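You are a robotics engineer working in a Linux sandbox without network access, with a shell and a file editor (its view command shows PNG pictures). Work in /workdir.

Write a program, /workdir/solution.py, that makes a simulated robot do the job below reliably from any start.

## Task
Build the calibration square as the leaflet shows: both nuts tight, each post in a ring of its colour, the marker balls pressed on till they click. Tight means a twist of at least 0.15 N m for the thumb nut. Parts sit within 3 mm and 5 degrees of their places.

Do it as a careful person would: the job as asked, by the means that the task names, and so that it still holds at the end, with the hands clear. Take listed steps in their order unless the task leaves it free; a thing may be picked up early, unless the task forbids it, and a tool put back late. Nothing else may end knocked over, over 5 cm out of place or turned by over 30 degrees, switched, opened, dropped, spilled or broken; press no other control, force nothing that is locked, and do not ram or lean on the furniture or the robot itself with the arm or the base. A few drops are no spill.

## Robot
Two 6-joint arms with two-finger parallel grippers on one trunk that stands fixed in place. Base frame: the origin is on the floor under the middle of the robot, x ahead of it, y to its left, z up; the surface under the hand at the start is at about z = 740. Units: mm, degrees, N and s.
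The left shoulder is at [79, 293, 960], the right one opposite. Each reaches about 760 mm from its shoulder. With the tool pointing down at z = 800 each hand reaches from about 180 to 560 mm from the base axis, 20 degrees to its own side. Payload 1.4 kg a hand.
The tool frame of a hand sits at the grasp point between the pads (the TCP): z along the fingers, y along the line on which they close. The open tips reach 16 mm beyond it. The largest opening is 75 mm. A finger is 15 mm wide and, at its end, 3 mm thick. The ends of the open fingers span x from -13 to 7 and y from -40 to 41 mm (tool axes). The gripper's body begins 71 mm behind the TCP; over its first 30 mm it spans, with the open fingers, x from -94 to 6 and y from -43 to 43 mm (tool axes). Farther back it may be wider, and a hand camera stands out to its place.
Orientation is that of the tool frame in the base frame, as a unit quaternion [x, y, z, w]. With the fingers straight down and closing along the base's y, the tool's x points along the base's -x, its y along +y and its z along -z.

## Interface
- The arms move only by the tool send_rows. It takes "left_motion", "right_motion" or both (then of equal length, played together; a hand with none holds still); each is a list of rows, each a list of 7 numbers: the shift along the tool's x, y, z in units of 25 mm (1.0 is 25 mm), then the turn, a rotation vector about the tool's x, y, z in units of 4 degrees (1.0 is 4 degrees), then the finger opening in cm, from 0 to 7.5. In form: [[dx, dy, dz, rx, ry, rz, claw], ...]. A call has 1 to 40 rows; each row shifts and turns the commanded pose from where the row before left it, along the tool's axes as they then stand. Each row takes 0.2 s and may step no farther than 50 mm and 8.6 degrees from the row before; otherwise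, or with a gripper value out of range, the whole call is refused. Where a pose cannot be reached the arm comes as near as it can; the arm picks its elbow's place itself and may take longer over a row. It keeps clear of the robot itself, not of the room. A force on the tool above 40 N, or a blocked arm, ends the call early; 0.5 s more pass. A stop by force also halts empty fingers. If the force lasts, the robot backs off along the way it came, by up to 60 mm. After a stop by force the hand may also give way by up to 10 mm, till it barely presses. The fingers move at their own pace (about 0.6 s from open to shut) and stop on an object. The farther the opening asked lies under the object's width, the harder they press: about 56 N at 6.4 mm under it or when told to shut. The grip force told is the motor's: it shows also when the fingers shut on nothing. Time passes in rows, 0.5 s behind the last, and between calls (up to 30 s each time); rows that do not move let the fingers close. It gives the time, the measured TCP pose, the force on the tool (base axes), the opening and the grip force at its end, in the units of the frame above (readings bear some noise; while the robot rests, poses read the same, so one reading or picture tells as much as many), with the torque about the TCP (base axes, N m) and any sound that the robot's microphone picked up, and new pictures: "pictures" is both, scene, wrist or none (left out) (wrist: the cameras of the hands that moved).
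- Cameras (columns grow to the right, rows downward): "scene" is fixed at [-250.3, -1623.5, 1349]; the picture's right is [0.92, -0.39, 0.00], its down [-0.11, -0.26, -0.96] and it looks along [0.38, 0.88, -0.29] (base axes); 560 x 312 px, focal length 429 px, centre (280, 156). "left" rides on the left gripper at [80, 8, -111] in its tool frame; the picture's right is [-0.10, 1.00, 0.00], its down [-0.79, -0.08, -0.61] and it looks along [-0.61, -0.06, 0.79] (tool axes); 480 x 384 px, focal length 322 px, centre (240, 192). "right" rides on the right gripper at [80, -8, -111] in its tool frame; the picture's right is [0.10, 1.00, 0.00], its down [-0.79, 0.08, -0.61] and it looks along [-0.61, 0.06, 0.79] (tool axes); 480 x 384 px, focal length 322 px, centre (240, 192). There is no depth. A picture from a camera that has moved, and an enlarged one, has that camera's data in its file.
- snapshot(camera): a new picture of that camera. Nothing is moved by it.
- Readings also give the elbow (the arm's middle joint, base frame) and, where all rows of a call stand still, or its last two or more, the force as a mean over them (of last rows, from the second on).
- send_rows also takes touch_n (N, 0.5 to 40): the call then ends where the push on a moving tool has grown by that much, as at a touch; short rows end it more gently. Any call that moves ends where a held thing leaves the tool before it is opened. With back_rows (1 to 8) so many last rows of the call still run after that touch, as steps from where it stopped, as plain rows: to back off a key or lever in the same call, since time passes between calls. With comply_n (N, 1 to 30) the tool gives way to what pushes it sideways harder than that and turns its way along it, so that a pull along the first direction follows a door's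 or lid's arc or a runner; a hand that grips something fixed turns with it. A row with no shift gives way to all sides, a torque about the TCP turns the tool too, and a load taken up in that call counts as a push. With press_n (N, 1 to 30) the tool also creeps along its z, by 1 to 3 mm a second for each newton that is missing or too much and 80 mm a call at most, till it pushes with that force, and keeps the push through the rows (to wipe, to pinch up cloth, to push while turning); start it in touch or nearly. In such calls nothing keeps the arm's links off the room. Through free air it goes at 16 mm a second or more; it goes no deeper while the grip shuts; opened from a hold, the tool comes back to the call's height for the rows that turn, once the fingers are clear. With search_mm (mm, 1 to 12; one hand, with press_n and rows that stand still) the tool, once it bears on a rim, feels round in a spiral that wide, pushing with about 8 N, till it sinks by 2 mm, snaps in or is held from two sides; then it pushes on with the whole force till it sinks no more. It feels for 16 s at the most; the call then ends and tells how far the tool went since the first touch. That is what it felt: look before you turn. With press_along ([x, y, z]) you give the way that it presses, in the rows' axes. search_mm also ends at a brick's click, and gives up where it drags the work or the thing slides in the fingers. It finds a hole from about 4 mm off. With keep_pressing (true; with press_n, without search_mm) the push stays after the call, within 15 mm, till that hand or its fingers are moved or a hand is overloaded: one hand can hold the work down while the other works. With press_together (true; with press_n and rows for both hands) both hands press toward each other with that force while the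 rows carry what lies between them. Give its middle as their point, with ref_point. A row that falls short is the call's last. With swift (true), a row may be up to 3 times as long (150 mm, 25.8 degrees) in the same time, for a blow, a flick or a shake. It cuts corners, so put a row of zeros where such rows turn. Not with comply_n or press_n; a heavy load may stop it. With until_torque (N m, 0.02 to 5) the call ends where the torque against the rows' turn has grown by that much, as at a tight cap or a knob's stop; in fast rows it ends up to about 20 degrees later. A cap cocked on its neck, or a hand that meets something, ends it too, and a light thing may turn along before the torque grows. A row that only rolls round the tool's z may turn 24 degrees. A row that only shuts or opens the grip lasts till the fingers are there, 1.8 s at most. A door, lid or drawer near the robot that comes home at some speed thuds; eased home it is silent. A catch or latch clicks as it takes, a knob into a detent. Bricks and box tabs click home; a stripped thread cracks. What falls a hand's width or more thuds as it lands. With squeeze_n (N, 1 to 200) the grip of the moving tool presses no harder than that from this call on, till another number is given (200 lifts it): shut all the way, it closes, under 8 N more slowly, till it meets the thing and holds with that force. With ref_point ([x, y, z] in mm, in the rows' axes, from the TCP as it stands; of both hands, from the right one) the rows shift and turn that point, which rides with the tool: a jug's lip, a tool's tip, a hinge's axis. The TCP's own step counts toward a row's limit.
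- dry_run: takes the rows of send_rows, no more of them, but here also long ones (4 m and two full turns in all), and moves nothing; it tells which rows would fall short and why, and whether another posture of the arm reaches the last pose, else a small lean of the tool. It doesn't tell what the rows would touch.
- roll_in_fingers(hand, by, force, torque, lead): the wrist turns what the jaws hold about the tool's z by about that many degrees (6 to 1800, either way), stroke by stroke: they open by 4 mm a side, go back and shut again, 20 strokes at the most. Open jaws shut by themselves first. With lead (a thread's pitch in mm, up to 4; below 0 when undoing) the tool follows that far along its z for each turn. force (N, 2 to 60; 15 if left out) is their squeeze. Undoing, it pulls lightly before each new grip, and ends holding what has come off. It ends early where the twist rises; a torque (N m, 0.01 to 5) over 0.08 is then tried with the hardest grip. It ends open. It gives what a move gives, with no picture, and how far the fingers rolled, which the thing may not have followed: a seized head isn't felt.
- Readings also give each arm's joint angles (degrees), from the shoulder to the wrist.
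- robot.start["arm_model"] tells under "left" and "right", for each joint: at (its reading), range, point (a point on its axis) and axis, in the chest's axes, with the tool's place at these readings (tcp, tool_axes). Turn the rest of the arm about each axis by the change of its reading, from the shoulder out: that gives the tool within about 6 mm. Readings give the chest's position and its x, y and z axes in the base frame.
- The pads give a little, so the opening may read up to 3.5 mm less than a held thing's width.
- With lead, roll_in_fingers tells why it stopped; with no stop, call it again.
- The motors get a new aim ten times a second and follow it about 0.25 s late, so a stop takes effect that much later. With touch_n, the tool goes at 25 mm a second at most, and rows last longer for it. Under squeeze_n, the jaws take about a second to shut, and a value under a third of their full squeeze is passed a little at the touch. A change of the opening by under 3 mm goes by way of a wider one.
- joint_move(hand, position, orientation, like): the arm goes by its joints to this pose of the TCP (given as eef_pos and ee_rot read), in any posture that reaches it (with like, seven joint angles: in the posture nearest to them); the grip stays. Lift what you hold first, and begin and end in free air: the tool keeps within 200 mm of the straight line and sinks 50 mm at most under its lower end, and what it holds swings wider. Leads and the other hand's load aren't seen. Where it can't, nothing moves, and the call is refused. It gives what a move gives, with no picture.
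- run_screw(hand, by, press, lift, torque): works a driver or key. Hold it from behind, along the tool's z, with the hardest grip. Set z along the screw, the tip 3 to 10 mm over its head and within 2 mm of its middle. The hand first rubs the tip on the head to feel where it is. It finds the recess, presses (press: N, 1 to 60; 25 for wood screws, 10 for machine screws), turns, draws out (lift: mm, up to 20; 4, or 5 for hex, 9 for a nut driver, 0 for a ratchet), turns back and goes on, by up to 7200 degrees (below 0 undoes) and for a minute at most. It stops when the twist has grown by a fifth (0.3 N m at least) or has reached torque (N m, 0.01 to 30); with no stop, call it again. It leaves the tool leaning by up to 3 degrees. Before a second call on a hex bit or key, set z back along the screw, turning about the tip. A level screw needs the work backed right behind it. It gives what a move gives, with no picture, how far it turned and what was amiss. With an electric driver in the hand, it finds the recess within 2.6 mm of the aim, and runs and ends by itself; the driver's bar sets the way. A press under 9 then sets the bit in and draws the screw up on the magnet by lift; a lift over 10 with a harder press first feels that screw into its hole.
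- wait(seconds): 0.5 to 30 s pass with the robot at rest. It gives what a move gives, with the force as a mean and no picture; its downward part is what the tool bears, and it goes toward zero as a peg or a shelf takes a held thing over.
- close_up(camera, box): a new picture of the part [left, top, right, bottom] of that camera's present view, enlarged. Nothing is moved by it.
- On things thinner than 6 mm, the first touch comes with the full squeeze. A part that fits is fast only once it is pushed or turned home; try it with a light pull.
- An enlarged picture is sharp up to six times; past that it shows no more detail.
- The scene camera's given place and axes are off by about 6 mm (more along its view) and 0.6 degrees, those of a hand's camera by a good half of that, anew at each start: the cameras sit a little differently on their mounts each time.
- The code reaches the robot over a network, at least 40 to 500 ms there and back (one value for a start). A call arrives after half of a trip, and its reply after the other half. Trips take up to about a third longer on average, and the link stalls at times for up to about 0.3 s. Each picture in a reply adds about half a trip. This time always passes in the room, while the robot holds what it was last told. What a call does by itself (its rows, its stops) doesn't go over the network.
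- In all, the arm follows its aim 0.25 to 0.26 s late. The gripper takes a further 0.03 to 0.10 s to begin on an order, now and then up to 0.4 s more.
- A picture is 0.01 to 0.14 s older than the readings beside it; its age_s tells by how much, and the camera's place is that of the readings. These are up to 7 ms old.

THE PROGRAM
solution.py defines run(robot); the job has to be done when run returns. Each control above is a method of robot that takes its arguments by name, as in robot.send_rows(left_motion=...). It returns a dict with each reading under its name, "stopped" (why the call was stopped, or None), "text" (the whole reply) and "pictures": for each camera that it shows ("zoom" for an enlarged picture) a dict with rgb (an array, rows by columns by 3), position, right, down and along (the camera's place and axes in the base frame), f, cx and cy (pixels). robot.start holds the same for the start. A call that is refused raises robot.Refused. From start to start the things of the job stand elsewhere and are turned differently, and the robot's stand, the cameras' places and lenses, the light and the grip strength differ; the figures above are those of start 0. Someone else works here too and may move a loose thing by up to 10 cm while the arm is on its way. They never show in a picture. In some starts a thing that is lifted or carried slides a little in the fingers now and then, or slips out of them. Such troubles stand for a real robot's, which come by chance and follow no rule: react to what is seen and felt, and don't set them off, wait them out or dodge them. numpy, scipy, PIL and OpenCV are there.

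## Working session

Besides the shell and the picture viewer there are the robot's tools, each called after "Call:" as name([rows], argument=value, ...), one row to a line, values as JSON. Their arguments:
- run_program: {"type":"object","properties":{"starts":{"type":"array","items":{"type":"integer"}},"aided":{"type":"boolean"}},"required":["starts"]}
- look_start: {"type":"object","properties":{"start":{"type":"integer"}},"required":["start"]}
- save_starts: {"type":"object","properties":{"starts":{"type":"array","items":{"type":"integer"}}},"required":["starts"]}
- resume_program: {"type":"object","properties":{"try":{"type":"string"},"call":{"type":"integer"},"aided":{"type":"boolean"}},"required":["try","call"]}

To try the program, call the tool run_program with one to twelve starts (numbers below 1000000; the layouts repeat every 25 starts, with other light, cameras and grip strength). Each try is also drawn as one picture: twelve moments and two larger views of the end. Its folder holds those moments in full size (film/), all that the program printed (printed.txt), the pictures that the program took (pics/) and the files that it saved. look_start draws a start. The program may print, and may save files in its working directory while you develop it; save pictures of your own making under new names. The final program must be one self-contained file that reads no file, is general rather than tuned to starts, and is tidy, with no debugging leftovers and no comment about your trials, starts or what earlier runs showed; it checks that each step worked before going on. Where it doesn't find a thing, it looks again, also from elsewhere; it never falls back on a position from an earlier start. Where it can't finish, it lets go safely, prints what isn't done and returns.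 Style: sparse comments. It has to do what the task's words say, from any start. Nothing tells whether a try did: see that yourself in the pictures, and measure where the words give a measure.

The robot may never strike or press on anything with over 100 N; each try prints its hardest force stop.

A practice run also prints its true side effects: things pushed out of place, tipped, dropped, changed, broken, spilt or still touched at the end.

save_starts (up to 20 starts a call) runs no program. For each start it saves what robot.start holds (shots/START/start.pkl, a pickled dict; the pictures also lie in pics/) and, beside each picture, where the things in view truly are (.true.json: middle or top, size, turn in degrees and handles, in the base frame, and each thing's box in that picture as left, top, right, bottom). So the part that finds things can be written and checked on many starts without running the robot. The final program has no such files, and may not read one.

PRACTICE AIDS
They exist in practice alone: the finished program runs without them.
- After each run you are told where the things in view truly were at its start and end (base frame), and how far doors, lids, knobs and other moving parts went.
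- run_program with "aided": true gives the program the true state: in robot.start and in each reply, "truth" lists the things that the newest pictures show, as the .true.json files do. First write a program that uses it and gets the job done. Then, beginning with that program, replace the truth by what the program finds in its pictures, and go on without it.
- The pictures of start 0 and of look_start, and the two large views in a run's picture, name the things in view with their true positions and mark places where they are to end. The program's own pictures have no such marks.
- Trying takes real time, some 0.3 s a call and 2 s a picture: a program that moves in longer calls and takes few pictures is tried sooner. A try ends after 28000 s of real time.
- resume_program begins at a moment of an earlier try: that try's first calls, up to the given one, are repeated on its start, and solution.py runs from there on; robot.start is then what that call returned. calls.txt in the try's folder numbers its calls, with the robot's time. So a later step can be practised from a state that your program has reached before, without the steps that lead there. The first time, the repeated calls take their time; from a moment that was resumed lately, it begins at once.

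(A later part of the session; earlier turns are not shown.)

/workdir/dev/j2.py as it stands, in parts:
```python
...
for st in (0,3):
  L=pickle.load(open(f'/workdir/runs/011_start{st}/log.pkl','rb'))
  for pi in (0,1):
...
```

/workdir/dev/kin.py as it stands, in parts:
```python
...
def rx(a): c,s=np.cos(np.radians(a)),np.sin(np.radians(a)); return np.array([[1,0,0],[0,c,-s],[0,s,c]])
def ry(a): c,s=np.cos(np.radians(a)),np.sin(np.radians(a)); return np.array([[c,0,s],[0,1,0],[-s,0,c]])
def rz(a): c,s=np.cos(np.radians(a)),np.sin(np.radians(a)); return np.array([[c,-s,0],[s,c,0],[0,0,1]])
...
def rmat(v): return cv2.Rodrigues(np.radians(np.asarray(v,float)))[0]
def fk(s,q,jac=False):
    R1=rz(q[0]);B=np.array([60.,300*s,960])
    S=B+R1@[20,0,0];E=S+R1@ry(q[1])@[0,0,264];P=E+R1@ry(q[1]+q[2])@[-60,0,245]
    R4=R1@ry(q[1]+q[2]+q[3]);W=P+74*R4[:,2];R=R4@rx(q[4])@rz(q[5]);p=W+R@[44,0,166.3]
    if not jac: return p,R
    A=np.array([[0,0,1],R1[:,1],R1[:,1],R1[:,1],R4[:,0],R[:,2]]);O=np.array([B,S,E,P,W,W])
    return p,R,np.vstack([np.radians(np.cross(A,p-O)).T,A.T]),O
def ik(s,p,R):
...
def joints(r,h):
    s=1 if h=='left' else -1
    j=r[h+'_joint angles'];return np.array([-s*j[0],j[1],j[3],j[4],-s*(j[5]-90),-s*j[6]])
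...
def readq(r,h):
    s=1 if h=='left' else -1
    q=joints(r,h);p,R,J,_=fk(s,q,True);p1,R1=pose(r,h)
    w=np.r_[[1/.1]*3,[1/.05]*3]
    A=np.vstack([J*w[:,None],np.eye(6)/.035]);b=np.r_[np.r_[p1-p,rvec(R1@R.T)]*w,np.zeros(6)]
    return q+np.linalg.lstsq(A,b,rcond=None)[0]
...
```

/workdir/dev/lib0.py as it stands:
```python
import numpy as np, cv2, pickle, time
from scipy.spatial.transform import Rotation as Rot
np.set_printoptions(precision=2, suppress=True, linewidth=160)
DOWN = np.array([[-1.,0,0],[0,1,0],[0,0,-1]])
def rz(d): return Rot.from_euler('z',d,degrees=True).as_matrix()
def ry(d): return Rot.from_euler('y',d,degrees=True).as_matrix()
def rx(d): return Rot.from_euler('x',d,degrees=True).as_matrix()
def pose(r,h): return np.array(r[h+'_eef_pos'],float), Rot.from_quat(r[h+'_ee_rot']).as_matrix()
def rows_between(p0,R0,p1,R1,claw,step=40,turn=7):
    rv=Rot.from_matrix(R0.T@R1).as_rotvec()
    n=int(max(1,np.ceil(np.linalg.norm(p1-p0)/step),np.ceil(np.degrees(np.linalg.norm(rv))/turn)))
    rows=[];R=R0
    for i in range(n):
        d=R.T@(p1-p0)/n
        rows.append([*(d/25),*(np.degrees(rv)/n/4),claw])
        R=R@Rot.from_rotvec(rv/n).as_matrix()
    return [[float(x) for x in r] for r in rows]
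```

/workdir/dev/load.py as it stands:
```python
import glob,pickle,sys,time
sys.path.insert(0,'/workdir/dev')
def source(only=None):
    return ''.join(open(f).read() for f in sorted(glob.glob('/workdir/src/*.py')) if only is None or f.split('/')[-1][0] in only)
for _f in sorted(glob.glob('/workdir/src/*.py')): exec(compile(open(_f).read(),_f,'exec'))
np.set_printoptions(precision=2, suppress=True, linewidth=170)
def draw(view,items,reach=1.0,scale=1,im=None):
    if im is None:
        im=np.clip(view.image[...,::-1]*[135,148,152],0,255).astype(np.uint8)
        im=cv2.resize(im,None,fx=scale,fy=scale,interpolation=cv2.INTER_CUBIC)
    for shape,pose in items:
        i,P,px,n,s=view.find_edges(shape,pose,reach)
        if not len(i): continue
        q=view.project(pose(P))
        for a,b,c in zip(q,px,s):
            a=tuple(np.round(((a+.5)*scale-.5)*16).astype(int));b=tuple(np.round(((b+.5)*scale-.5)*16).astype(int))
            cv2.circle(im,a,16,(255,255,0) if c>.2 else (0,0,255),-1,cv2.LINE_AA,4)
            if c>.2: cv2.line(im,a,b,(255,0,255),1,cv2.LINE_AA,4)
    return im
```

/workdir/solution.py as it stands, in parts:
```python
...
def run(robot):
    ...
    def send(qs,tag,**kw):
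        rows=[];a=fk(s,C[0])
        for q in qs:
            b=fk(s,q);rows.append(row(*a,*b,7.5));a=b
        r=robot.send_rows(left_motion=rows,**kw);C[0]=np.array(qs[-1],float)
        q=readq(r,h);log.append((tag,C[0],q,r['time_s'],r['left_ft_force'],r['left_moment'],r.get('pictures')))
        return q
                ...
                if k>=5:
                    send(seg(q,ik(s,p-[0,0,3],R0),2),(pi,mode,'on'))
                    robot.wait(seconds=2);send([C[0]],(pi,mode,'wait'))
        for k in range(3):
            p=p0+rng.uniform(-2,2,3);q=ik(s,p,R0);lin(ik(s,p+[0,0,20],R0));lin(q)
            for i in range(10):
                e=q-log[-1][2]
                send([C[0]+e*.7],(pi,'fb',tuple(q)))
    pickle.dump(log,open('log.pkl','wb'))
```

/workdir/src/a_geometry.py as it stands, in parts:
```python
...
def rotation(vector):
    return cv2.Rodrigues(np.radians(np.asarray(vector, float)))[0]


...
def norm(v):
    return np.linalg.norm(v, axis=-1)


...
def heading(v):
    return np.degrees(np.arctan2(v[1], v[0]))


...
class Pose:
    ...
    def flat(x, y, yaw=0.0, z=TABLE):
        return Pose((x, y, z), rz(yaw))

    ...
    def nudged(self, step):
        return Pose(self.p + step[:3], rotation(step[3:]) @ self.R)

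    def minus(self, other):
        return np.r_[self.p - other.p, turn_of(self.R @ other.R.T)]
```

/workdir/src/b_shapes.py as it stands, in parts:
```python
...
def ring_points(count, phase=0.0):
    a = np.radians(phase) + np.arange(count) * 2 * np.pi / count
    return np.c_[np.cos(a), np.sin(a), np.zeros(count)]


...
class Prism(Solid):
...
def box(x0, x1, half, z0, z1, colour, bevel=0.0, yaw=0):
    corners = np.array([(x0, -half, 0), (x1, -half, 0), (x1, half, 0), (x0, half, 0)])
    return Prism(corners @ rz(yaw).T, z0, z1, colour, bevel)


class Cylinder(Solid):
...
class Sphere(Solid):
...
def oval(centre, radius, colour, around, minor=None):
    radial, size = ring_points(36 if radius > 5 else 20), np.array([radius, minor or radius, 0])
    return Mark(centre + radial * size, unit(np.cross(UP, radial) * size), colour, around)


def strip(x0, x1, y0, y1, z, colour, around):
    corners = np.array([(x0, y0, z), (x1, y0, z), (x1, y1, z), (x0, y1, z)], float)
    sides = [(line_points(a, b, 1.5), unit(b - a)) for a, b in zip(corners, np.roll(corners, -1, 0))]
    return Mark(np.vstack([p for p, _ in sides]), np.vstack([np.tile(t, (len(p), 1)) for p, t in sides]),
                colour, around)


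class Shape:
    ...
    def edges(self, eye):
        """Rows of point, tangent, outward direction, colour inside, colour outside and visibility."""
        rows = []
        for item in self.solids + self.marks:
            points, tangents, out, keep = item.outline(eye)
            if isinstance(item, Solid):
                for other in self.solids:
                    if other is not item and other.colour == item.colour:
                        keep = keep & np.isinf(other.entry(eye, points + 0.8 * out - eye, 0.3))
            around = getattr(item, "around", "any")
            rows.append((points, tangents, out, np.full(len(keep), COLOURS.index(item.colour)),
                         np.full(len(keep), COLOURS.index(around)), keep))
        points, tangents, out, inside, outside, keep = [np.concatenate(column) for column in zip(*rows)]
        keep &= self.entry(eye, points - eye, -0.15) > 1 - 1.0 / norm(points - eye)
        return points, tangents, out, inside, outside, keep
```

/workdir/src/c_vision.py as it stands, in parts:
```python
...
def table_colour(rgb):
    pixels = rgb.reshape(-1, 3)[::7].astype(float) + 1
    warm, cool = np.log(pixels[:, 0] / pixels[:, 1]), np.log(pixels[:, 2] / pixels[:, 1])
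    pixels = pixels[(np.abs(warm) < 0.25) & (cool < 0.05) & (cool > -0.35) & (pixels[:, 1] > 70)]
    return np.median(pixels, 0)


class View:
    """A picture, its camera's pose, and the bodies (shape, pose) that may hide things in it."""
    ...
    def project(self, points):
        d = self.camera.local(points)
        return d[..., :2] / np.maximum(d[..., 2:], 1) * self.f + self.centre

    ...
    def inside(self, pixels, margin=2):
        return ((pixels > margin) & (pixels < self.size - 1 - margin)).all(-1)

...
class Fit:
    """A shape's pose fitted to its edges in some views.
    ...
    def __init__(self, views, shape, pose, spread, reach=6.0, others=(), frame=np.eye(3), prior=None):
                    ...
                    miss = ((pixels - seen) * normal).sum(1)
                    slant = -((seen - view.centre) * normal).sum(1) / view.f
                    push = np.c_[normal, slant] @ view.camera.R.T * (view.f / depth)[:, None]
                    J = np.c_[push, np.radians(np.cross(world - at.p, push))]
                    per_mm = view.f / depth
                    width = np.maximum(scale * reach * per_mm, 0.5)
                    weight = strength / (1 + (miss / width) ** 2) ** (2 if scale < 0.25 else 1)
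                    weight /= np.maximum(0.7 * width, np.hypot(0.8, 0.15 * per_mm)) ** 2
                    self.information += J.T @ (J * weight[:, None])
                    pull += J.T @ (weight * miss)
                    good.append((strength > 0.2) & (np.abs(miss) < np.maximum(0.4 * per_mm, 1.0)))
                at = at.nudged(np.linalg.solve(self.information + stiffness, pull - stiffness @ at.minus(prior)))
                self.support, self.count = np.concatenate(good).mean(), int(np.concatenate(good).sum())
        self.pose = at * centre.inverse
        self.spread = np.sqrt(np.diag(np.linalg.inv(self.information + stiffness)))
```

```bash
cd /workdir/dev && head -c 700 ../runs/011_start0/calls.txt; cat > j3.py <<'EOF'
import kin,pickle,numpy as np,sys
from kin import *
src=open('/workdir/runs/011_start0/solution.py').read()
st=0
L=pickle.load(open(f'/workdir/runs/011_start{st}/log.pkl','rb'))
start=pickle.load(open(f'/workdir/shots/{st}/start.pkl','rb'))
ns={};exec(src.replace("pickle.dump(log,open('log.pkl','wb'))",""),ns)
class Fake:
    def __init__(s): s.start=start;s.calls=[]
    def send_rows(s,left_motion): s.calls.append(left_motion);return {'i':len(s.calls)-1,'time_s':0,'left_ft_force':0,'left_moment':0}
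    def wait(s,seconds): pass
rq=ns['readq'];ns['readq']=lambda r,h: L[r['i']][2] if 'i' in r else rq(r,h)
F=Fake();ns['run'](F)
for dec in (1,2,3,6):
    p,R=fk(1,readq(start,'left'));out=[]
    for c,l in zip(F.calls,L):
        for r in c:
            r=np.round(r,dec);p=p+R@r[:3]*25;R=R@rmat(r[3:6]*4)
        q=ik(1,p,R);out.append((l[0],l[2]-q if q is not None else np.zeros(6),l[2]-l[1]))
    print(dec)
    for pi in(0,1):
        for m in range(4):
            d=np.array([o[1] for o in out if o[0]==(pi,m)]);print(d.mean(0),d.std(0))
EOF
python j3.py
```

```text
1 2.0 s send_rows
2 3.8 s send_rows
3 5.5 s send_rows
4 7.3 s send_rows
5 9.1 s send_rows
6 10.9 s send_rows
7 12.7 s send_rows
8 13.7 s send_rows
9 16.3 s wait
10 17.1 s send_rows
11 18.8 s send_rows
12 19.8 s send_rows
13 22.4 s wait
14 23.2 s send_rows
15 25.0 s send_rows
16 26.0 s send_rows
17 28.6 s wait
18 29.4 s send_rows
19 31.5 s send_rows
20 33.7 s send_rows
21 35.9 s send_rows
22 38.1 s send_rows
23 40.3 s send_rows
24 42.5 s send_rows
25 43.5 s send_rows
26 46.1 s wait
27 46.9 s send_rows
28 49.1 s send_rows
29 50.1 s send_rows
30 52.6 s wait
31 53.4 s send_rows
32 55.6 s send_rows
33 56.6 s send_rows
34 59.2 s wait
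35 60.0 s send_rows
36 63.8 s send_rows
37 67.6 s send_rows
38 71
[-0.87 -1.44 -0.61 -0.51  0.18  1.25] [0.4  0.81 0.9  1.03 0.29 0.56]
[-2.17 -3.25 -0.18 -2.07 -0.75  2.97] [0.39 0.26 0.61 0.48 0.27 0.54]
[-4.85 -6.17 -6.54  2.24 -1.63  1.56] [1.13 1.53 2.45 2.24 0.38 1.28]
[-12.55  -7.91  -5.56   4.54  -7.57  -5.67] [2.85 0.32 2.91 0.76 3.04 2.49]
[-20.65 -15.96   2.43   6.87  -9.79  -9.08] [0.22 0.42 1.35 2.2  0.11 1.11]
[-20.31 -15.34  -1.58  14.83  -9.63  -4.88] [0.28 0.35 0.66 1.84 0.13 1.44]
[-21.03 -14.3  -12.26  29.27 -11.57  -3.16] [0.7  0.56 4.62 6.05 1.16 0.44]
[-23.76  -1.51  -2.84   3.33  -8.88  -6.67] [ 0.8   4.59 10.51 17.36  2.41  1.25]
2
[ 0.4  -0.9   0.08 -0.14  0.34  0.18] [0.1  0.23 0.29 0.23 0.07 0.18]
[ 0.35 -0.8   0.07 -0.1   0.38  0.04] [0.08 0.14 0.23 0.18 0.07 0.1 ]
[ 0.43 -0.46 -0.45  0.13  0.5   0.18] [0.12 0.26 0.31 0.24 0.18 0.2 ]
[ 0.86 -0.03 -1.53  0.85 -0.05  1.01] [0.23 0.17 0.37 0.32 0.32 0.47]
[ 1.63 -0.25 -1.77  1.1  -0.42  1.77] [0.16 0.21 0.32 0.27 0.11 0.16]
[ 1.67  0.06 -1.66  0.68 -0.33  1.62] [0.18 0.17 0.19 0.23 0.12 0.21]
[ 1.89  0.19 -1.49  0.39 -0.11  1.98] [0.13 0.19 0.25 0.34 0.09 0.16]
[ 1.22  0.15 -1.31  0.96  0.02  1.52] [0.39 0.14 0.12 0.28 0.11 0.27]
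3
[ 0.35 -0.8  -0.17  0.05  0.36  0.25] [0.11 0.25 0.32 0.19 0.08 0.18]
[ 0.26 -0.77 -0.13  0.18  0.26  0.06] [0.09 0.13 0.22 0.17 0.07 0.1 ]
[ 0.26 -0.7  -0.2   0.1   0.44  0.12] [0.12 0.13 0.16 0.17 0.16 0.21]
[ 0.04 -0.73  0.01  0.    0.36 -0.05] [0.1  0.17 0.26 0.18 0.18 0.16]
[-0.11 -0.97  0.48 -0.04  0.14 -0.29] [0.17 0.2  0.33 0.26 0.1  0.15]
[-0.07 -0.67  0.54 -0.39  0.11 -0.44] [0.18 0.17 0.18 0.24 0.12 0.21]
[-0.15 -0.5   0.49 -0.46  0.25 -0.37] [0.07 0.17 0.18 0.26 0.08 0.09]
[-0.55 -0.47  0.29 -0.17  0.13 -0.94] [0.17 0.12 0.17 0.13 0.05 0.24]
6
[ 0.35 -0.79 -0.17  0.05  0.36  0.25] [0.11 0.25 0.32 0.2  0.08 0.18]
[ 0.25 -0.75 -0.16  0.2   0.26  0.05] [0.09 0.13 0.22 0.17 0.07 0.1 ]
[ 0.25 -0.7  -0.19  0.09  0.45  0.1 ] [0.12 0.12 0.15 0.17 0.16 0.21]
[ 0.02 -0.73  0.01 -0.01  0.37 -0.07] [0.11 0.17 0.25 0.18 0.18 0.16]
[-0.17 -0.99  0.5  -0.04  0.18 -0.37] [0.17 0.2  0.33 0.26 0.1  0.15]
[-0.13 -0.69  0.56 -0.39  0.15 -0.51] [0.18 0.17 0.18 0.24 0.12 0.21]
[-0.2  -0.55  0.52 -0.47  0.29 -0.44] [0.07 0.17 0.18 0.26 0.08 0.09]
[-0.61 -0.54  0.33 -0.17  0.18 -1.01] [0.17 0.13 0.17 0.12 0.05 0.24]
```

```bash
cd /workdir/dev && python - <<'EOF'
exec(open('j3.py').read().split('for dec in')[0])
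for dec in ('after','half','before'):
    p,R=fk(1,readq(start,'left'));out=[]
    for c,l in zip(F.calls,L):
        for r in c:
            r=np.array(r);k={'after':1,'half':.5,'before':0}[dec];p=p+R@rmat(r[3:6]*4*k)@r[:3]*25;R=R@rmat(r[3:6]*4)
        q=ik(1,p,R);out.append((l[0],l[2]-q if q is not None else np.zeros(6),fk(1,l[2])[0]-p))
    print(dec)
    for pi in(0,1):
        for m in range(4):
            d=np.array([o[1] for o in out if o[0]==(pi,m)]);print(d.mean(0),d.std(0))
for o in out:
    if len(o[0])==2 and o[0][1]==3: print(o[1],o[2])
EOF
```

```text
after
[ 0.57  0.82 -3.15  1.41  0.36  0.47] [0.3  0.57 0.92 0.31 0.08 0.33]
[-0.36  2.39 -5.94  2.83  0.26 -0.56] [0.26 0.4  0.7  0.42 0.07 0.27]
[-1.04  3.57 -8.02  3.65  0.45 -1.19] [0.24 0.36 0.53 0.3  0.16 0.33]
[-1.79  4.38 -9.35  4.25  0.37 -1.88] [0.23 0.22 0.34 0.26 0.18 0.23]
[-3.44  4.4  -6.38  1.45  0.18 -3.63] [0.4  0.37 0.5  0.26 0.1  0.39]
[-4.62  5.99 -7.41  0.9   0.15 -5.  ] [0.47 0.41 0.27 0.26 0.12 0.46]
[-5.69  7.18 -8.33  0.66  0.29 -5.93] [0.29 0.33 0.21 0.27 0.08 0.27]
[-6.91  7.91 -9.19  0.9   0.18 -7.31] [0.37 0.25 0.32 0.13 0.05 0.41]
half
[ 0.46  0.01 -1.66  0.74  0.36  0.36] [0.19 0.39 0.57 0.19 0.08 0.24]
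[-0.05  0.84 -3.1   1.55  0.26 -0.25] [0.15 0.22 0.37 0.28 0.07 0.16]
[-0.38  1.48 -4.21  1.94  0.45 -0.52] [0.18 0.24 0.33 0.23 0.16 0.26]
[-0.86  1.9  -4.83  2.21  0.37 -0.95] [0.16 0.16 0.22 0.21 0.18 0.18]
[-1.73  1.71 -3.03  0.79  0.18 -1.92] [0.25 0.23 0.4  0.26 0.1  0.24]
[-2.24  2.65 -3.56  0.39  0.15 -2.62] [0.29 0.25 0.18 0.24 0.12 0.3 ]
[-2.76  3.31 -4.08  0.28  0.29 -3.  ] [0.16 0.24 0.17 0.26 0.08 0.14]
[-3.52  3.68 -4.65  0.58  0.18 -3.92] [0.25 0.16 0.24 0.13 0.05 0.31]
before
[ 0.35 -0.79 -0.17  0.05  0.36  0.25] [0.11 0.25 0.32 0.2  0.08 0.18]
[ 0.25 -0.75 -0.16  0.2   0.26  0.05] [0.09 0.13 0.22 0.17 0.07 0.1 ]
[ 0.25 -0.7  -0.19  0.09  0.45  0.1 ] [0.12 0.12 0.15 0.17 0.16 0.21]
[ 0.02 -0.73  0.01 -0.01  0.37 -0.07] [0.11 0.17 0.25 0.18 0.18 0.16]
[-0.17 -0.99  0.5  -0.04  0.18 -0.37] [0.17 0.2  0.33 0.26 0.1  0.15]
[-0.13 -0.69  0.56 -0.39  0.15 -0.51] [0.18 0.17 0.18 0.24 0.12 0.21]
[-0.2  -0.55  0.52 -0.47  0.29 -0.44] [0.07 0.17 0.18 0.26 0.08 0.09]
[-0.61 -0.54  0.33 -0.17  0.18 -1.01] [0.17 0.13 0.17 0.12 0.05 0.24]
[ 0.16 -0.6  -0.14 -0.06  0.47 -0.08] [ 2.17 -1.72  4.67]
[ 0.16 -0.88  0.18 -0.25  0.6  -0.05] [ 1.72 -1.86  5.4 ]
[-0.04 -0.6  -0.41  0.23  0.14  0.04] [ 2.13 -2.21  5.77]
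[ 0.05 -0.56 -0.15  0.11  0.48 -0.2 ] [ 0.98 -2.08  4.55]
[-0.14 -0.56 -0.17  0.23  0.23 -0.17] [ 0.29 -2.36  4.67]
[ 0.04 -1.03  0.25 -0.01  0.51  0.14] [ 0.54 -1.7   6.44]
[ 0.03 -0.87  0.32 -0.28  0.48  0.11] [ 0.84 -1.87  4.81]
[-0.12 -0.72  0.22 -0.02  0.08 -0.36] [-0.09 -1.63  4.25]
[-0.31 -0.52  0.59 -0.33  0.18 -0.72] [-1.62 -1.9   0.51]
[-0.46 -0.37  0.48 -0.26  0.18 -0.79] [-1.84 -2.55  0.21]
[-0.48 -0.74  0.46 -0.21  0.2  -1.04] [-0.81 -3.09  1.83]
[-0.6  -0.45  0.14 -0.12  0.11 -0.73] [-0.05 -3.44  1.49]
[-0.75 -0.66  0.14  0.05  0.09 -1.31] [-0.17 -4.33  2.44]
[-0.69 -0.58  0.34 -0.29  0.26 -0.98] [-0.56 -4.3   1.52]
[-0.78 -0.38  0.12 -0.12  0.22 -1.16] [-0.34 -4.74  1.34]
[-0.82 -0.63  0.37 -0.06  0.21 -1.36] [-1.61 -4.64  1.69]
```

```bash
cd /workdir/dev && python - <<'EOF'
exec(open('j3.py').read().split('for dec in')[0])
import itertools
def rd(x,d,m):
    if m=='r': return np.round(x,d)
    if m=='t': return np.trunc(x*10**d)/10**d
    if m=='z': return np.where(np.abs(x)<d,0,x)
    if m=='g': return np.array([float('%.*g'%(d,v)) for v in x])
opts=[(6,'r'),(2,'r'),(3,'r'),(3,'t'),(2,'g'),(3,'g'),(.002,'z'),(.005,'z'),(.01,'z'),(.02,'z')]
res=[]
for a,b in itertools.product(opts,opts):
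    p,R=fk(1,readq(start,'left'));out=[]
    for c,l in zip(F.calls,L):
        for r in c:
            r=np.array(r);p=p+R@rd(r[:3],*a)*25;R=R@rmat(rd(r[3:6],*b)*4)
        if len(l[0])==2 and l[0][1] in (1,2,3):
            q=ik(1,p,R);out.append(l[2]-q if q is not None else np.ones(6)*9)
    d=np.array(out);res.append((d[:,[0,4,5]].std(0).sum(),a,b,d.mean(0)))
for r in sorted(res,key=lambda r:r[0])[:6]: print(r)
print(np.array(F.calls[-40]).round(4)[[0,1,2,4,5,13,14,15,-1]].tolist() if len(F.calls[-40])>20 else [len(c) for c in F.calls[-60:]])
EOF
```

```text
(np.float64(0.8046599921548026), (3, 'r'), (2, 'r'), array([-0.01, -0.67,  0.13, -0.19,  0.07, -0.02]))
(np.float64(0.8088444969262332), (2, 'g'), (2, 'r'), array([ 0.08, -0.52,  0.32, -0.53,  0.07,  0.07]))
(np.float64(0.8436899436515678), (0.002, 'z'), (2, 'r'), array([-0.06, -0.69,  0.13, -0.17,  0.07, -0.07]))
(np.float64(0.8440729773479465), (6, 'r'), (2, 'r'), array([-0.06, -0.69,  0.13, -0.17,  0.07, -0.07]))
(np.float64(0.8463225976224181), (3, 'g'), (2, 'r'), array([-0.06, -0.69,  0.14, -0.18,  0.07, -0.07]))
(np.float64(0.8517253667077789), (3, 'r'), (0.002, 'z'), array([-0.02, -0.64,  0.19, -0.15,  0.29, -0.26]))
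[16, 16, 2, 1, 16, 2, 1, 16, 2, 1, 34, 34, 34, 34, 34, 34, 2, 1, 34, 2, 1, 34, 2, 1, 2, 2, 1, 1, 1, 1, 1, 1, 1, 1, 1, 1, 2, 2, 1, 1, 1, 1, 1, 1, 1, 1, 1, 1, 2, 2, 1, 1, 1, 1, 1, 1, 1, 1, 1, 1]
```

```bash
cd /workdir && python - <<'EOF'
import re
s=open('src/b_shapes.py').read()
s=s.replace("""        for item in self.solids + self.marks:
            points""","""        for item in [item for item in self.solids + self.marks if item.colour]:
            points""")
open('src/b_shapes.py','w').write(s)
EOF
cat > src/d_parts.py <<'EOF'


# ---------------------------------------------------------------- the kit

DECK = 20.0
DOWEL, STUD, STUD_TOP, SPIGOT, PIN = 26.0, 52.0, 32.0, 10.0, 7.0
RINGS = {"long arm": [(95, "red"), (200, "blue"), (250, "red")], "short arm": [(95, "blue"), (195, "gold")]}
POCKET = {"long arm": 147.5, "short arm": 145.0}
LENGTH = {"long arm": 270.0, "short arm": 215.0}
POST_TOP = {"red": 32.0, "blue": 50.0, "gold": 72.0}


def ring_marks(x, colour, ground):
    return [oval((x, 0, DECK), 10.55, colour, ground), oval((x, 0, DECK), 5.0, "hole", colour)]


def corner_shape():
    solids = [box(-16, 16, 16, 0, DECK, "steel", 0.7)]
    for yaw in (0, 90):
        solids.append(box(16, 72, 16, 0, 10, "steel", 0.7, yaw))
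        solids += [Cylinder(3, 10, top, None, rz(yaw)[:2, 0] * x) for x, top in ((DOWEL, 18), (STUD, STUD_TOP))]
    return Shape(solids, ring_marks(0, "gold", "steel"))


def arm_shape(kind):
    end, pocket = LENGTH[kind], POCKET[kind]
    marks = [mark for x, colour in RINGS[kind] for mark in ring_marks(x, colour, "dark")]
    marks += [strip(76, end - 4, y - 1.25, y + 1.25, DECK, "pale", "dark") for y in (-12.5, 12.5)]
    marks += [oval((x, 0, DECK), 3.55, "hole", "dark") for x in (DOWEL, STUD)]
    marks.append(strip(pocket - 22.7, pocket + 22.7, -8.7, 8.7, DECK, "hole", "dark"))
    return Shape([box(17, 73, 16, 10, DECK, "dark", 0.7), box(73, end, 16, 0, DECK, "dark", 0.7)], marks)


def level_shape():
    marks = [strip(x - 0.4, x + 0.4, -6.8, 6.8, 18, "dark", "green") for x in (-8, 8)]
    return Shape([box(-22, 22, 8, 0, 18, "green", 1.3)], marks + [oval((0, 0, 18), 5.85, "pale", "green", 3.45)], 180)


def post_shape(colour):
    top = POST_TOP[colour]
    return Shape([Cylinder(6.5, SPIGOT, top, colour, bevel=0.3), Cylinder(4, 0, SPIGOT, None),
                  Cylinder(2.5, top, top + PIN, None)], spin=0)


SHAPES = {"corner piece": corner_shape(), "level": level_shape(),
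          "nut": Shape([Prism(ring_points(12) * 13, 4, 15, "gold", 0.3), Cylinder(7, 0, 4, None)], spin=30),
          "ball": Shape([Sphere(10.5, 17.5, "pale"), Cylinder(7, 0, 10, "dark", bevel=0.3)], spin=0),
          **{kind: arm_shape(kind) for kind in RINGS},
          **{colour + " post": post_shape(colour) for colour in POST_TOP}}
EOF
cat > src/e_kinematics.py <<'EOF'


# ---------------------------------------------------------------- kinematics

UPPER_ARM, FOREARM, WRIST, TOOL = 264.0, np.array([-60.0, 0, 245]), 74.0, np.array([44.0, 0, 166.3])
LOWEST = np.array([-140.0, -85, 5, -85, -85, -115])
HIGHEST = np.array([140.0, 115, 172, 85, 85, 115])


def forward(base, q):
    """The tool's pose, and a direction and a point of each joint's axis."""
    turret = rz(q[0])
    shoulder = base + 20 * turret[:, 0]
    elbow = shoulder + UPPER_ARM * (turret @ ry(q[1]))[:, 2]
    knuckle = elbow + turret @ ry(q[1] + q[2]) @ FOREARM
    link = turret @ ry(q[1] + q[2] + q[3])
    wrist = knuckle + WRIST * link[:, 2]
    R = link @ rx(q[4]) @ rz(q[5])
    axes = np.array([UP, turret[:, 1], turret[:, 1], turret[:, 1], link[:, 0], R[:, 2]])
    return Pose(wrist + R @ TOOL, R), axes, np.array([base, shoulder, elbow, knuckle, wrist, wrist])


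def jacobian(base, q, point=None):
    """Shift of a point that rides with the tool (mm) and turn of the tool, per degree of each joint."""
    tool, axes, origins = forward(base, q)
    return np.vstack([np.radians(np.cross(axes, (tool.p if point is None else point) - origins)).T, axes.T])


def inverse(base, tool):
    wrist = tool.p - tool.R @ TOOL - base
    yaw = heading(wrist)
    M = rz(-yaw) @ tool.R
    pitch = np.arctan2(M[0, 2], M[2, 2]) % (2 * np.pi)
    x, z = np.hypot(*wrist[:2]) - 20 - WRIST * np.sin(pitch), wrist[2] - WRIST * np.cos(pitch)
    length = np.hypot(FOREARM[0], FOREARM[2])
    cosine = (x * x + z * z - UPPER_ARM ** 2 - length ** 2) / (2 * UPPER_ARM * length)
    if abs(cosine) > 0.985:
        return None
    bend = np.arccos(cosine)
    lift = np.arctan2(x, z) - np.arctan2(length * np.sin(bend), UPPER_ARM + length * np.cos(bend))
    bend += np.arctan2(-FOREARM[0], FOREARM[2])
    return np.r_[yaw, np.degrees([lift, bend, pitch - lift - bend, -np.arcsin(M[1, 2]), np.arctan2(M[1, 0], M[1, 1])])]


def gravity_levers(base, q):
    """Rough torques of the arm's own weight at its joints, each about 1 at its largest."""
    tool, axes, origins = forward(base, q)
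    levers = (axes * np.cross(tool((-25, 0, -95)) - origins, -UP)).sum(1)
    levers[1] += axes[1] @ np.cross(origins[2] - origins[1], -UP)
    return levers / [1, 700, 350, 150, 75, 20]
EOF
cd dev && cat > cal1.py <<'EOF'
from load import *
import kin
MOUNT={'left':Pose((80.4,7.9,-110.8),rotation([-28.46,-31.38,91.72])),'right':Pose((80.4,-7.9,-110.8),rotation([-30.58,-27.74,81.06]))}
BASE={'left':np.array([60.,300,960]),'right':np.array([60.,-300,960])}
NAMES={'spirit level':'level','thumb nut':'nut','marker ball':'ball','tall gold post':'gold post','medium blue post':'blue post','short red post':'red post'}
def truth_things(ts):
    out=[]
    for t in ts:
        k=NAMES.get(t['name'],t['name'])
        if k not in SHAPES: continue
        off={'corner piece':(28,28),'long arm':(143.5,0),'short arm':(116,0)}.get(k,(0,0))
        out.append((k,Pose.flat(*t['centre'][:2],t['yaw'],t['foot_top_z'][0])*Pose((-off[0],-off[1],0)),t.get('tilt',0)))
    return out
if __name__=='__main__':
    for st in range(20):
        r=pickle.load(open(f'/workdir/shots/{st}/start.pkl','rb'))
        print(st,[ (forward(BASE[h],kin.joints(r,h))[0].p-r[h+'_eef_pos']) for h in BASE],r['chest position'],[round(r['pictures'][h]['f'],1) for h in BASE],[table_colour(r['pictures'][h]['rgb']) for h in BASE])
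    print(r.keys())
EOF
python cal1.py; cat ba0.py | head -40
```

```text
0 [array([0.1 , 0.07, 0.32]), array([-0.37, -0.09,  0.06])] [0.0, -0.0, 959.9] [322.2, 322.2] [array([135., 135., 125.]), array([131., 132., 124.])]
1 [array([ 0.02, -0.14,  0.11]), array([-0.04, -0.09, -0.12])] [-0.0, 0.0, 960.0] [322.2, 322.2] [array([161., 152., 136.]), array([137., 134., 120.])]
2 [array([-0.04, -0.06, -0.15]), array([-0.12, -0.14,  0.13])] [0.1, -0.1, 960.1] [322.2, 322.2] [array([129., 126., 112.]), array([140., 141., 128.])]
3 [array([ 0.44, -0.02,  0.  ]), array([0.28, 0.02, 0.26])] [-0.0, -0.1, 960.1] [322.2, 322.2] [array([140., 130., 113.]), array([152., 144., 129.])]
4 [array([-0.18, -0.2 ,  0.1 ]), array([-0.14,  0.36,  0.04])] [-0.1, 0.1, 960.1] [322.2, 322.2] [array([134., 127., 115.]), array([129., 124., 111.])]
5 [array([-0.12, -0.16,  0.09]), array([-0.18,  0.02,  0.21])] [0.0, -0.2, 960.1] [322.2, 322.2] [array([157., 155., 143.]), array([161., 157., 141.])]
6 [array([-0.39, -0.21, -0.13]), array([ 0.04, -0.17, -0.01])] [0.2, 0.0, 959.9] [322.2, 322.2] [array([123., 126., 117.]), array([130., 126., 112.])]
7 [array([ 0.07, -0.14,  0.23]), array([ 0.  ,  0.13, -0.25])] [-0.1, 0.1, 960.1] [322.2, 322.2] [array([119., 121., 110.]), array([142., 138., 120.])]
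8 [array([0.28, 0.1 , 0.19]), array([-0.48, -0.12,  0.07])] [-0.1, 0.0, 960.1] [322.2, 322.2] [array([116., 117., 106.]), array([154., 143., 122.])]
9 [array([ 0.06, -0.19,  0.22]), array([ 0.17, -0.25, -0.08])] [0.1, 0.1, 960.1] [322.2, 322.2] [array([161., 156., 137.]), array([156., 151., 133.])]
10 [array([-0.04,  0.44,  0.12]), array([ 0.03, -0.16, -0.07])] [0.0, -0.1, 960.1] [322.2, 322.2] [array([120., 116., 104.]), array([127., 123., 110.])]
11 [array([-0.1 , -0.03,  0.03]), array([-0.15,  0.34, -0.05])] [-0.1, -0.1, 960.1] [322.2, 322.2] [array([136., 134., 124.]), array([127., 128., 121.])]
12 [array([ 0.32, -0.09,  0.01]), array([-0.27,  0.28, -0.42])] [0.1, -0.2, 960.1] [322.2, 322.2] [array([133., 129., 118.]), array([113., 110.,  98.])]
13 [array([-0.34, -0.25, -0.02]), array([ 0.14,  0.26, -0.19])] [0.1, 0.0, 960.2] [322.2, 322.2] [array([115., 115., 103.]), array([144., 147., 135.])]
14 [array([ 0.18, -0.25, -0.11]), array([ 0.21, -0.29, -0.12])] [0.1, 0.1, 959.9] [322.2, 322.2] [array([142., 138., 120.]), array([181., 176., 155.])]
15 [array([-0.08, -0.16,  0.36]), array([-0.  , -0.33, -0.21])] [-0.1, 0.1, 960.2] [322.2, 322.2] [array([131., 122., 107.]), array([139., 130., 114.])]
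16 [array([-0.02,  0.08, -0.13]), array([-0.45,  0.  , -0.18])] [-0.0, -0.0, 960.0] [322.2, 322.2] [array([152., 152., 140.]), array([149., 151., 141.])]
17 [array([0.3 , 0.18, 0.07]), array([ 0.05,  0.11, -0.05])] [-0.1, -0.0, 959.9] [322.2, 322.2] [array([172., 172., 158.]), array([170., 172., 162.])]
18 [array([-0.26, -0.01,  0.03]), array([-0.16,  0.05,  0.18])] [-0.1, -0.2, 960.2] [322.2, 322.2] [array([181., 183., 167.]), array([163., 161., 147.])]
19 [array([ 0.26, -0.07, -0.12]), array([-0.3 ,  0.33, -0.2 ])] [0.1, -0.1, 960.2] [322.2, 322.2] [array([157., 148., 134.]), array([149., 142., 127.])]
dict_keys(['stopped', 'text', 'time_s', 'left_eef_pos', 'left_ee_rot', 'left_ft_force', 'left_moment', 'left_width', 'left_grasp_force', 'left_joint angles', 'left_elbow', 'right_eef_pos', 'right_ee_rot', 'right_ft_force', 'right_moment', 'right_width', 'right_grasp_force', 'right_joint angles', 'right_elbow', 'chest position', 'chest axes', 'pictures', 'arm_model'])
import sys;sys.path.insert(0,'/workdir/dev')
from lib0 import *
from col0 import table_colour
from scipy.optimize import least_squares
def camR(p): 
    u,s,v=np.linalg.svd(np.array([p['right'],p['down'],p['along']]).T);return u@v
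def feats(rgb,t):
    n=cv2.GaussianBlur(rgb.astype(np.float32),(0,0),.6)+2
    n/=t+2
    R,G,B=n[...,0],n[...,1],n[...,2]
    M={'red':(R>1.6*G)&(R>1.6*B)&(R>.3),'blue':(B>1.6*G)&(B>2*R)&(B>.4),'gold':(G>1.6*B)&(R>1.05*G)&(R<1.5*G)&(R>.35),'green':(G>1.15*R)&(G>1.7*B)&(G>.3)}
    out=[]
    for k,m in M.items():
        cs,hi=cv2.findContours(m.astype(np.uint8),cv2.RETR_CCOMP,cv2.CHAIN_APPROX_NONE)
        for i,c in enumerate(cs):
            if hi[0][i][3]>=0 or cv2.contourArea(c)<60: continue
            kids=[j for j in range(len(cs)) if hi[0][j][3]==i and cv2.contourArea(cs[j])>5]
            if not kids: continue
            j=max(kids,key=lambda j:cv2.contourArea(cs[j]))
            mo=cv2.moments(cs[j]);ch=np.array([mo['m10'],mo['m01']])/mo['m00']
            mo2=cv2.moments(c);co=np.array([mo2['m10'],mo2['m01']])/mo2['m00']
            x,y,w,h=cv2.boundingRect(c)
            if x<2 or y<2 or x+w>478 or y+h>382: continue
            v=G[int(ch[1]+.5),int(ch[0]+.5)]
            if k=='green':
                if v>.8: out.append(('green',ch+.5))
                continue
            e=cv2.fitEllipse(c);ar=np.pi*e[1][0]*e[1][1]/4
            if abs(ar/mo2['m00']-1)>.04: continue
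            if np.linalg.norm(ch-co)<.06*max(w,h) and mo['m00']/mo2['m00']>.12: out.append((k,(ch*.7+co*.3)+.5))
    m=(B>1.09*R)&(B>.75)
    m=cv2.morphologyEx(m.astype(np.uint8),cv2.MORPH_OPEN,np.ones((3,3)))
    cs,_=cv2.findContours(m,cv2.RETR_EXTERNAL,cv2.CHAIN_APPROX_NONE)
    for c in cs:
        a=cv2.contourArea(c)
        if 80<a<2500:
            e=cv2.fitEllipse(c)
            if abs(np.pi*e[1][0]*e[1][1]/4/a-1)<.03 and e[1][0]/e[1][1]>.72: out.append(('ball',np.array(e[0])+.5))
    return out
def marks(truth):
```

```bash
cd /workdir && python - <<'EOF'
s=open('src/c_vision.py').read()
s=s.replace("""                    self.information += J.T @ (J * weight[:, None])
                    pull += J.T @ (weight * miss)
""","""                    J_weighted = J * weight[:, None]
                    # Blur makes a thing look a little larger or smaller, so its size counts for less.
                    swell = J_weighted.sum(0) / (weight.sum() + 8)
                    self.information += J.T @ J_weighted - np.outer(swell, J_weighted.sum(0))
                    pull += J_weighted.T @ miss - swell * (weight @ miss)
""")
open('src/c_vision.py','w').write(s)
EOF
cd dev && cat > cal2.py <<'EOF'
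from cal1 import *
def feats(h,q):
    l=gravity_levers(BASE[h],q)
    F=[np.eye(6),np.diag(l)]
    F.append(np.diag(np.tanh(l*8)))
    F.append(np.diag(q-[0,30,80,60,0,0])/60)
    return np.hstack(F)
N=24
def cam(h,q,th,extra=np.zeros(6)):
    qt=q+feats(h,q)@th[:N]+extra
    tool=forward(BASE[h],qt)[0]
    return tool*MOUNT[h].nudged(th[N:]),tool,qt
def solve(looks,things,TH,prior,noise,its=5):
    n=N+6;nt=len(things);size=2*n+6*nt+6*len(looks)
    for it in range(its):
        H=np.zeros((size,size));g=np.zeros(size);chi=[]
        for hi,h in enumerate(BASE):
            i=np.arange(n)+hi*n;H[i,i]+=1/prior**2;g[i]-=TH[h]/prior**2
        for ti,t in enumerate(things):
            i=2*n+6*ti+np.arange(6);w=1/np.array([.3,.3,.1,.05,.05,.3])**2 if t['truth'] else 1/np.array([50,50,.1,.05,.05,10])**2
            H[i,i]+=w;g[i]-=w*t['at'].minus(t['at0'])
        for li,L in enumerate(looks):
            h=L['h'];hi=list(BASE).index(h);C,tool,qt=cam(h,L['q'],TH[h],L['e']);il=2*n+6*nt+6*li+np.arange(6)
            H[il,il]+=1/noise**2;g[il]-=L['e']/noise**2
            B=np.kron(np.eye(2),C.R);F=feats(h,L['q'])
            for ti,Z,I in L['s']:
                M=C*Z;X=things[ti]['at'];r=M.minus(X)
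                if SHAPES[things[ti]['kind']].spin==0: r[3:]=np.degrees(np.cross(X.R[:,2],M.R[:,2]))
                W=B@I@B.T;c=r@W@r;chi.append(c);W=W/(1+c/15)
                Jq=jacobian(BASE[h],qt,M.p);Jm=np.kron(np.eye(2),tool.R);Jm[:3,3:]=np.radians(np.cross(tool.R.T,M.p-C.p)).T
                J=np.hstack([Jq@F,Jm,-np.eye(6),Jq]);i=np.r_[np.arange(n)+hi*n,2*n+6*ti+np.arange(6),il]
                H[np.ix_(i,i)]+=J.T@W@J;g[i]-=J.T@W@r
        x=np.linalg.solve(H,g)
        for hi,h in enumerate(BASE): TH[h]=TH[h]+x[hi*n:hi*n+n]
        for ti,t in enumerate(things): t['at']=t['at'].nudged(x[2*n+6*ti:][:6])
        for li,L in enumerate(looks): L['e']=L['e']+x[2*n+6*nt+6*li:][:6]
    return np.sqrt(np.diag(np.linalg.inv(H))),np.array(chi),H
INIT={0:{'left':[0,.5,0,0,0,5.3],'right':[.3,.3,0,-1.5,0,1.3]}}
def build(st):
    log=pickle.load(open(f'/workdir/runs/005_start{st}/log.pkl','rb'));things=[]
    for h,_,r in log:
        tr=r['truth'];tr=tr['things'] if isinstance(tr,dict) else tr
        for k,P,tilt in truth_things(tr):
            if not any(t['kind']==k and norm(t['P'].p-P.p)<3 for t in things):
                at=P*Pose(SHAPES[k].middle);things.append(dict(kind=k,P=P,at=at,at0=at,truth=True))
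    looks=[dict(h=h,q=kin.readq(r,h),pic=r['pictures'][h],e=np.zeros(6),s=[]) for h,_,r in log]
    for h in BASE:
        w=np.median([table_colour(L['pic']['rgb']) for L in looks if L['h']==h],0)
        for L in looks:
            if L['h']==h: L['w']=w
    TH={h:np.zeros(N+6) for h in BASE}
    prior=np.r_[[1,1,1,2,2,3],[1e-3]*(N-6),[2]*3,[.3]*3]
    for reach,noise in((16,.05),(10,.1),(4,.3),(2.5,.3)):
        for L in looks:
            C=cam(L['h'],L['q'],TH[L['h']],L['e'])[0];v=View(L['pic'],C,L['w']);L['s']=[]
            for ti,t in enumerate(things):
                sh=SHAPES[t['kind']];P=t['at']*Pose(-sh.middle)
                if not v.inside(v.project(t['at'].p),5): continue
                F=Fit([v],sh,P,[reach*2]*3+[3,3,4],reach)
                if F.support>.55 and F.count>25:
                    B=np.kron(np.eye(2),C.R);L['s'].append((ti,C.inverse*F.pose*Pose(sh.middle),B.T@F.information@B))
        sd,chi,H=solve(looks,things,TH,prior,np.ones(6)*noise,10)
        print(st,reach,len(chi),np.median(chi),TH['left'][:6],TH['right'][:6])
    for L in looks: del L['pic']
    return looks,things,TH
if __name__=='__main__':
    out={st:build(st) for st in (0,3,8)}
    for looks,things,TH in out.values():
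        for L in looks: L['s']=[(a,(Z.p,Z.R),I) for a,Z,I in L['s']]
        for t in things:
            for k in('P','at','at0'): t[k]=(t[k].p,t[k].R)
    pickle.dump(out,open('/tmp/cal2.pkl','wb'))
EOF
export OMP_NUM_THREADS=1; time python cal2.py
```

```text
Traceback (most recent call last):
  File "/workdir/dev/cal2.py", line 67, in <module>
    out={st:build(st) for st in (0,3,8)}
            ~~~~~^^^^
  File "/workdir/dev/cal2.py", line 46, in build
    looks=[dict(h=h,q=kin.readq(r,h),pic=r['pictures'][h],e=np.zeros(6),s=[]) for h,_,r in log]
                      ~~~~~~~~~^^^^^
  File "/workdir/dev/kin.py", line 33, in readq
    q=joints(r,h);p,R,J,_=fk(s,q,True);p1,R1=pose(r,h)
  File "/workdir/dev/kin.py", line 29, in joints
    j=r[h+'_joint angles'];return np.array([-s*j[0],j[1],j[3],j[4],-s*(j[5]-90),-s*j[6]])
      ~^^^^^^^^^^^^^^^^^^^
KeyError: 'start_joint angles'

real	0m0.537s
user	0m0.357s
sys	0m0.094s
```

```bash
cd /workdir/dev && sed -i "s/for h,_,r in log\]/for h,_,r in log if h!='start']/" cal2.py && export OMP_NUM_THREADS=1; time python cal2.py
```

```text
Traceback (most recent call last):
  File "/workdir/dev/cal2.py", line 67, in <module>
    out={st:build(st) for st in (0,3,8)}
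            ~~~~~^^^^
  File "/workdir/dev/cal2.py", line 46, in build
    looks=[dict(h=h,q=kin.readq(r,h),pic=r['pictures'][h],e=np.zeros(6),s=[]) for h,_,r in log if h!='start']
                                         ~~~~~~~~~~~~~^^^
KeyError: 'right'

real	0m0.392s
user	0m0.349s
sys	0m0.032s
```

```bash
cd /workdir/dev && sed -i "s/ if h!='start'\]/ if h!='start' and h in r['pictures']]/" cal2.py && export OMP_NUM_THREADS=1; time python cal2.py
```

```text
0 16 214 4.270992385795948 [-0.12  0.75 -0.16 -0.26  0.03  5.09] [-0.03 -0.14  1.42 -2.18 -0.21  1.31]
0 10 278 2.322911246265804 [-0.42  0.77 -0.24 -0.22 -0.21  4.85] [ 0.06 -0.32  1.67 -2.38 -0.09  1.43]
0 4 279 1.3243298525283116 [-0.57  0.52 -0.06 -0.28 -0.29  4.69] [ 0.18 -0.67  1.73 -2.28 -0.04  1.54]
0 2.5 278 1.1325412590001367 [-0.58  0.51 -0.08 -0.26 -0.3   4.68] [ 0.18 -0.68  1.74 -2.29 -0.04  1.55]
3 16 143 5.033199826372002 [ 0.86  1.31 -1.41  2.46 -0.59 -2.66] [ 0.67  0.3   0.88 -1.78  1.76 -0.07]
3 10 214 2.483745684248621 [ 0.51  1.79 -1.78  2.76 -1.47 -3.16] [ 0.89 -0.18  1.28 -1.99  1.95  0.11]
3 4 217 1.2958382562529311 [ 0.4   1.96 -1.9   2.8  -1.63 -3.17] [ 1.05 -0.56  1.25 -1.82  2.06  0.36]
3 2.5 218 1.1448749267180829 [ 0.36  2.02 -1.78  2.67 -1.7  -3.21] [ 1.06 -0.55  1.29 -1.87  2.07  0.36]
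8 16 203 6.768163474138138 [-0.62 -0.36  1.05 -3.46  0.01 -0.3 ] [ 0.24 -0.54  2.57 -4.15 -0.28  1.67]
8 10 288 3.9716940881879017 [-0.86 -0.89  2.78 -5.12 -0.09 -0.42] [ 0.19 -1.08  3.37 -4.77 -0.3   1.59]
8 4 288 1.5923575203852036 [-0.81 -1.92  2.47 -4.17  0.1  -0.54] [ 0.41 -1.87  3.41 -4.34 -0.15  1.78]
8 2.5 287 1.4355324446373645 [-0.88 -2.12  2.13 -3.72  0.1  -0.62] [ 0.42 -1.89  3.41 -4.32 -0.14  1.79]
real	1m2.806s
user	1m2.513s
sys	0m0.165s
```

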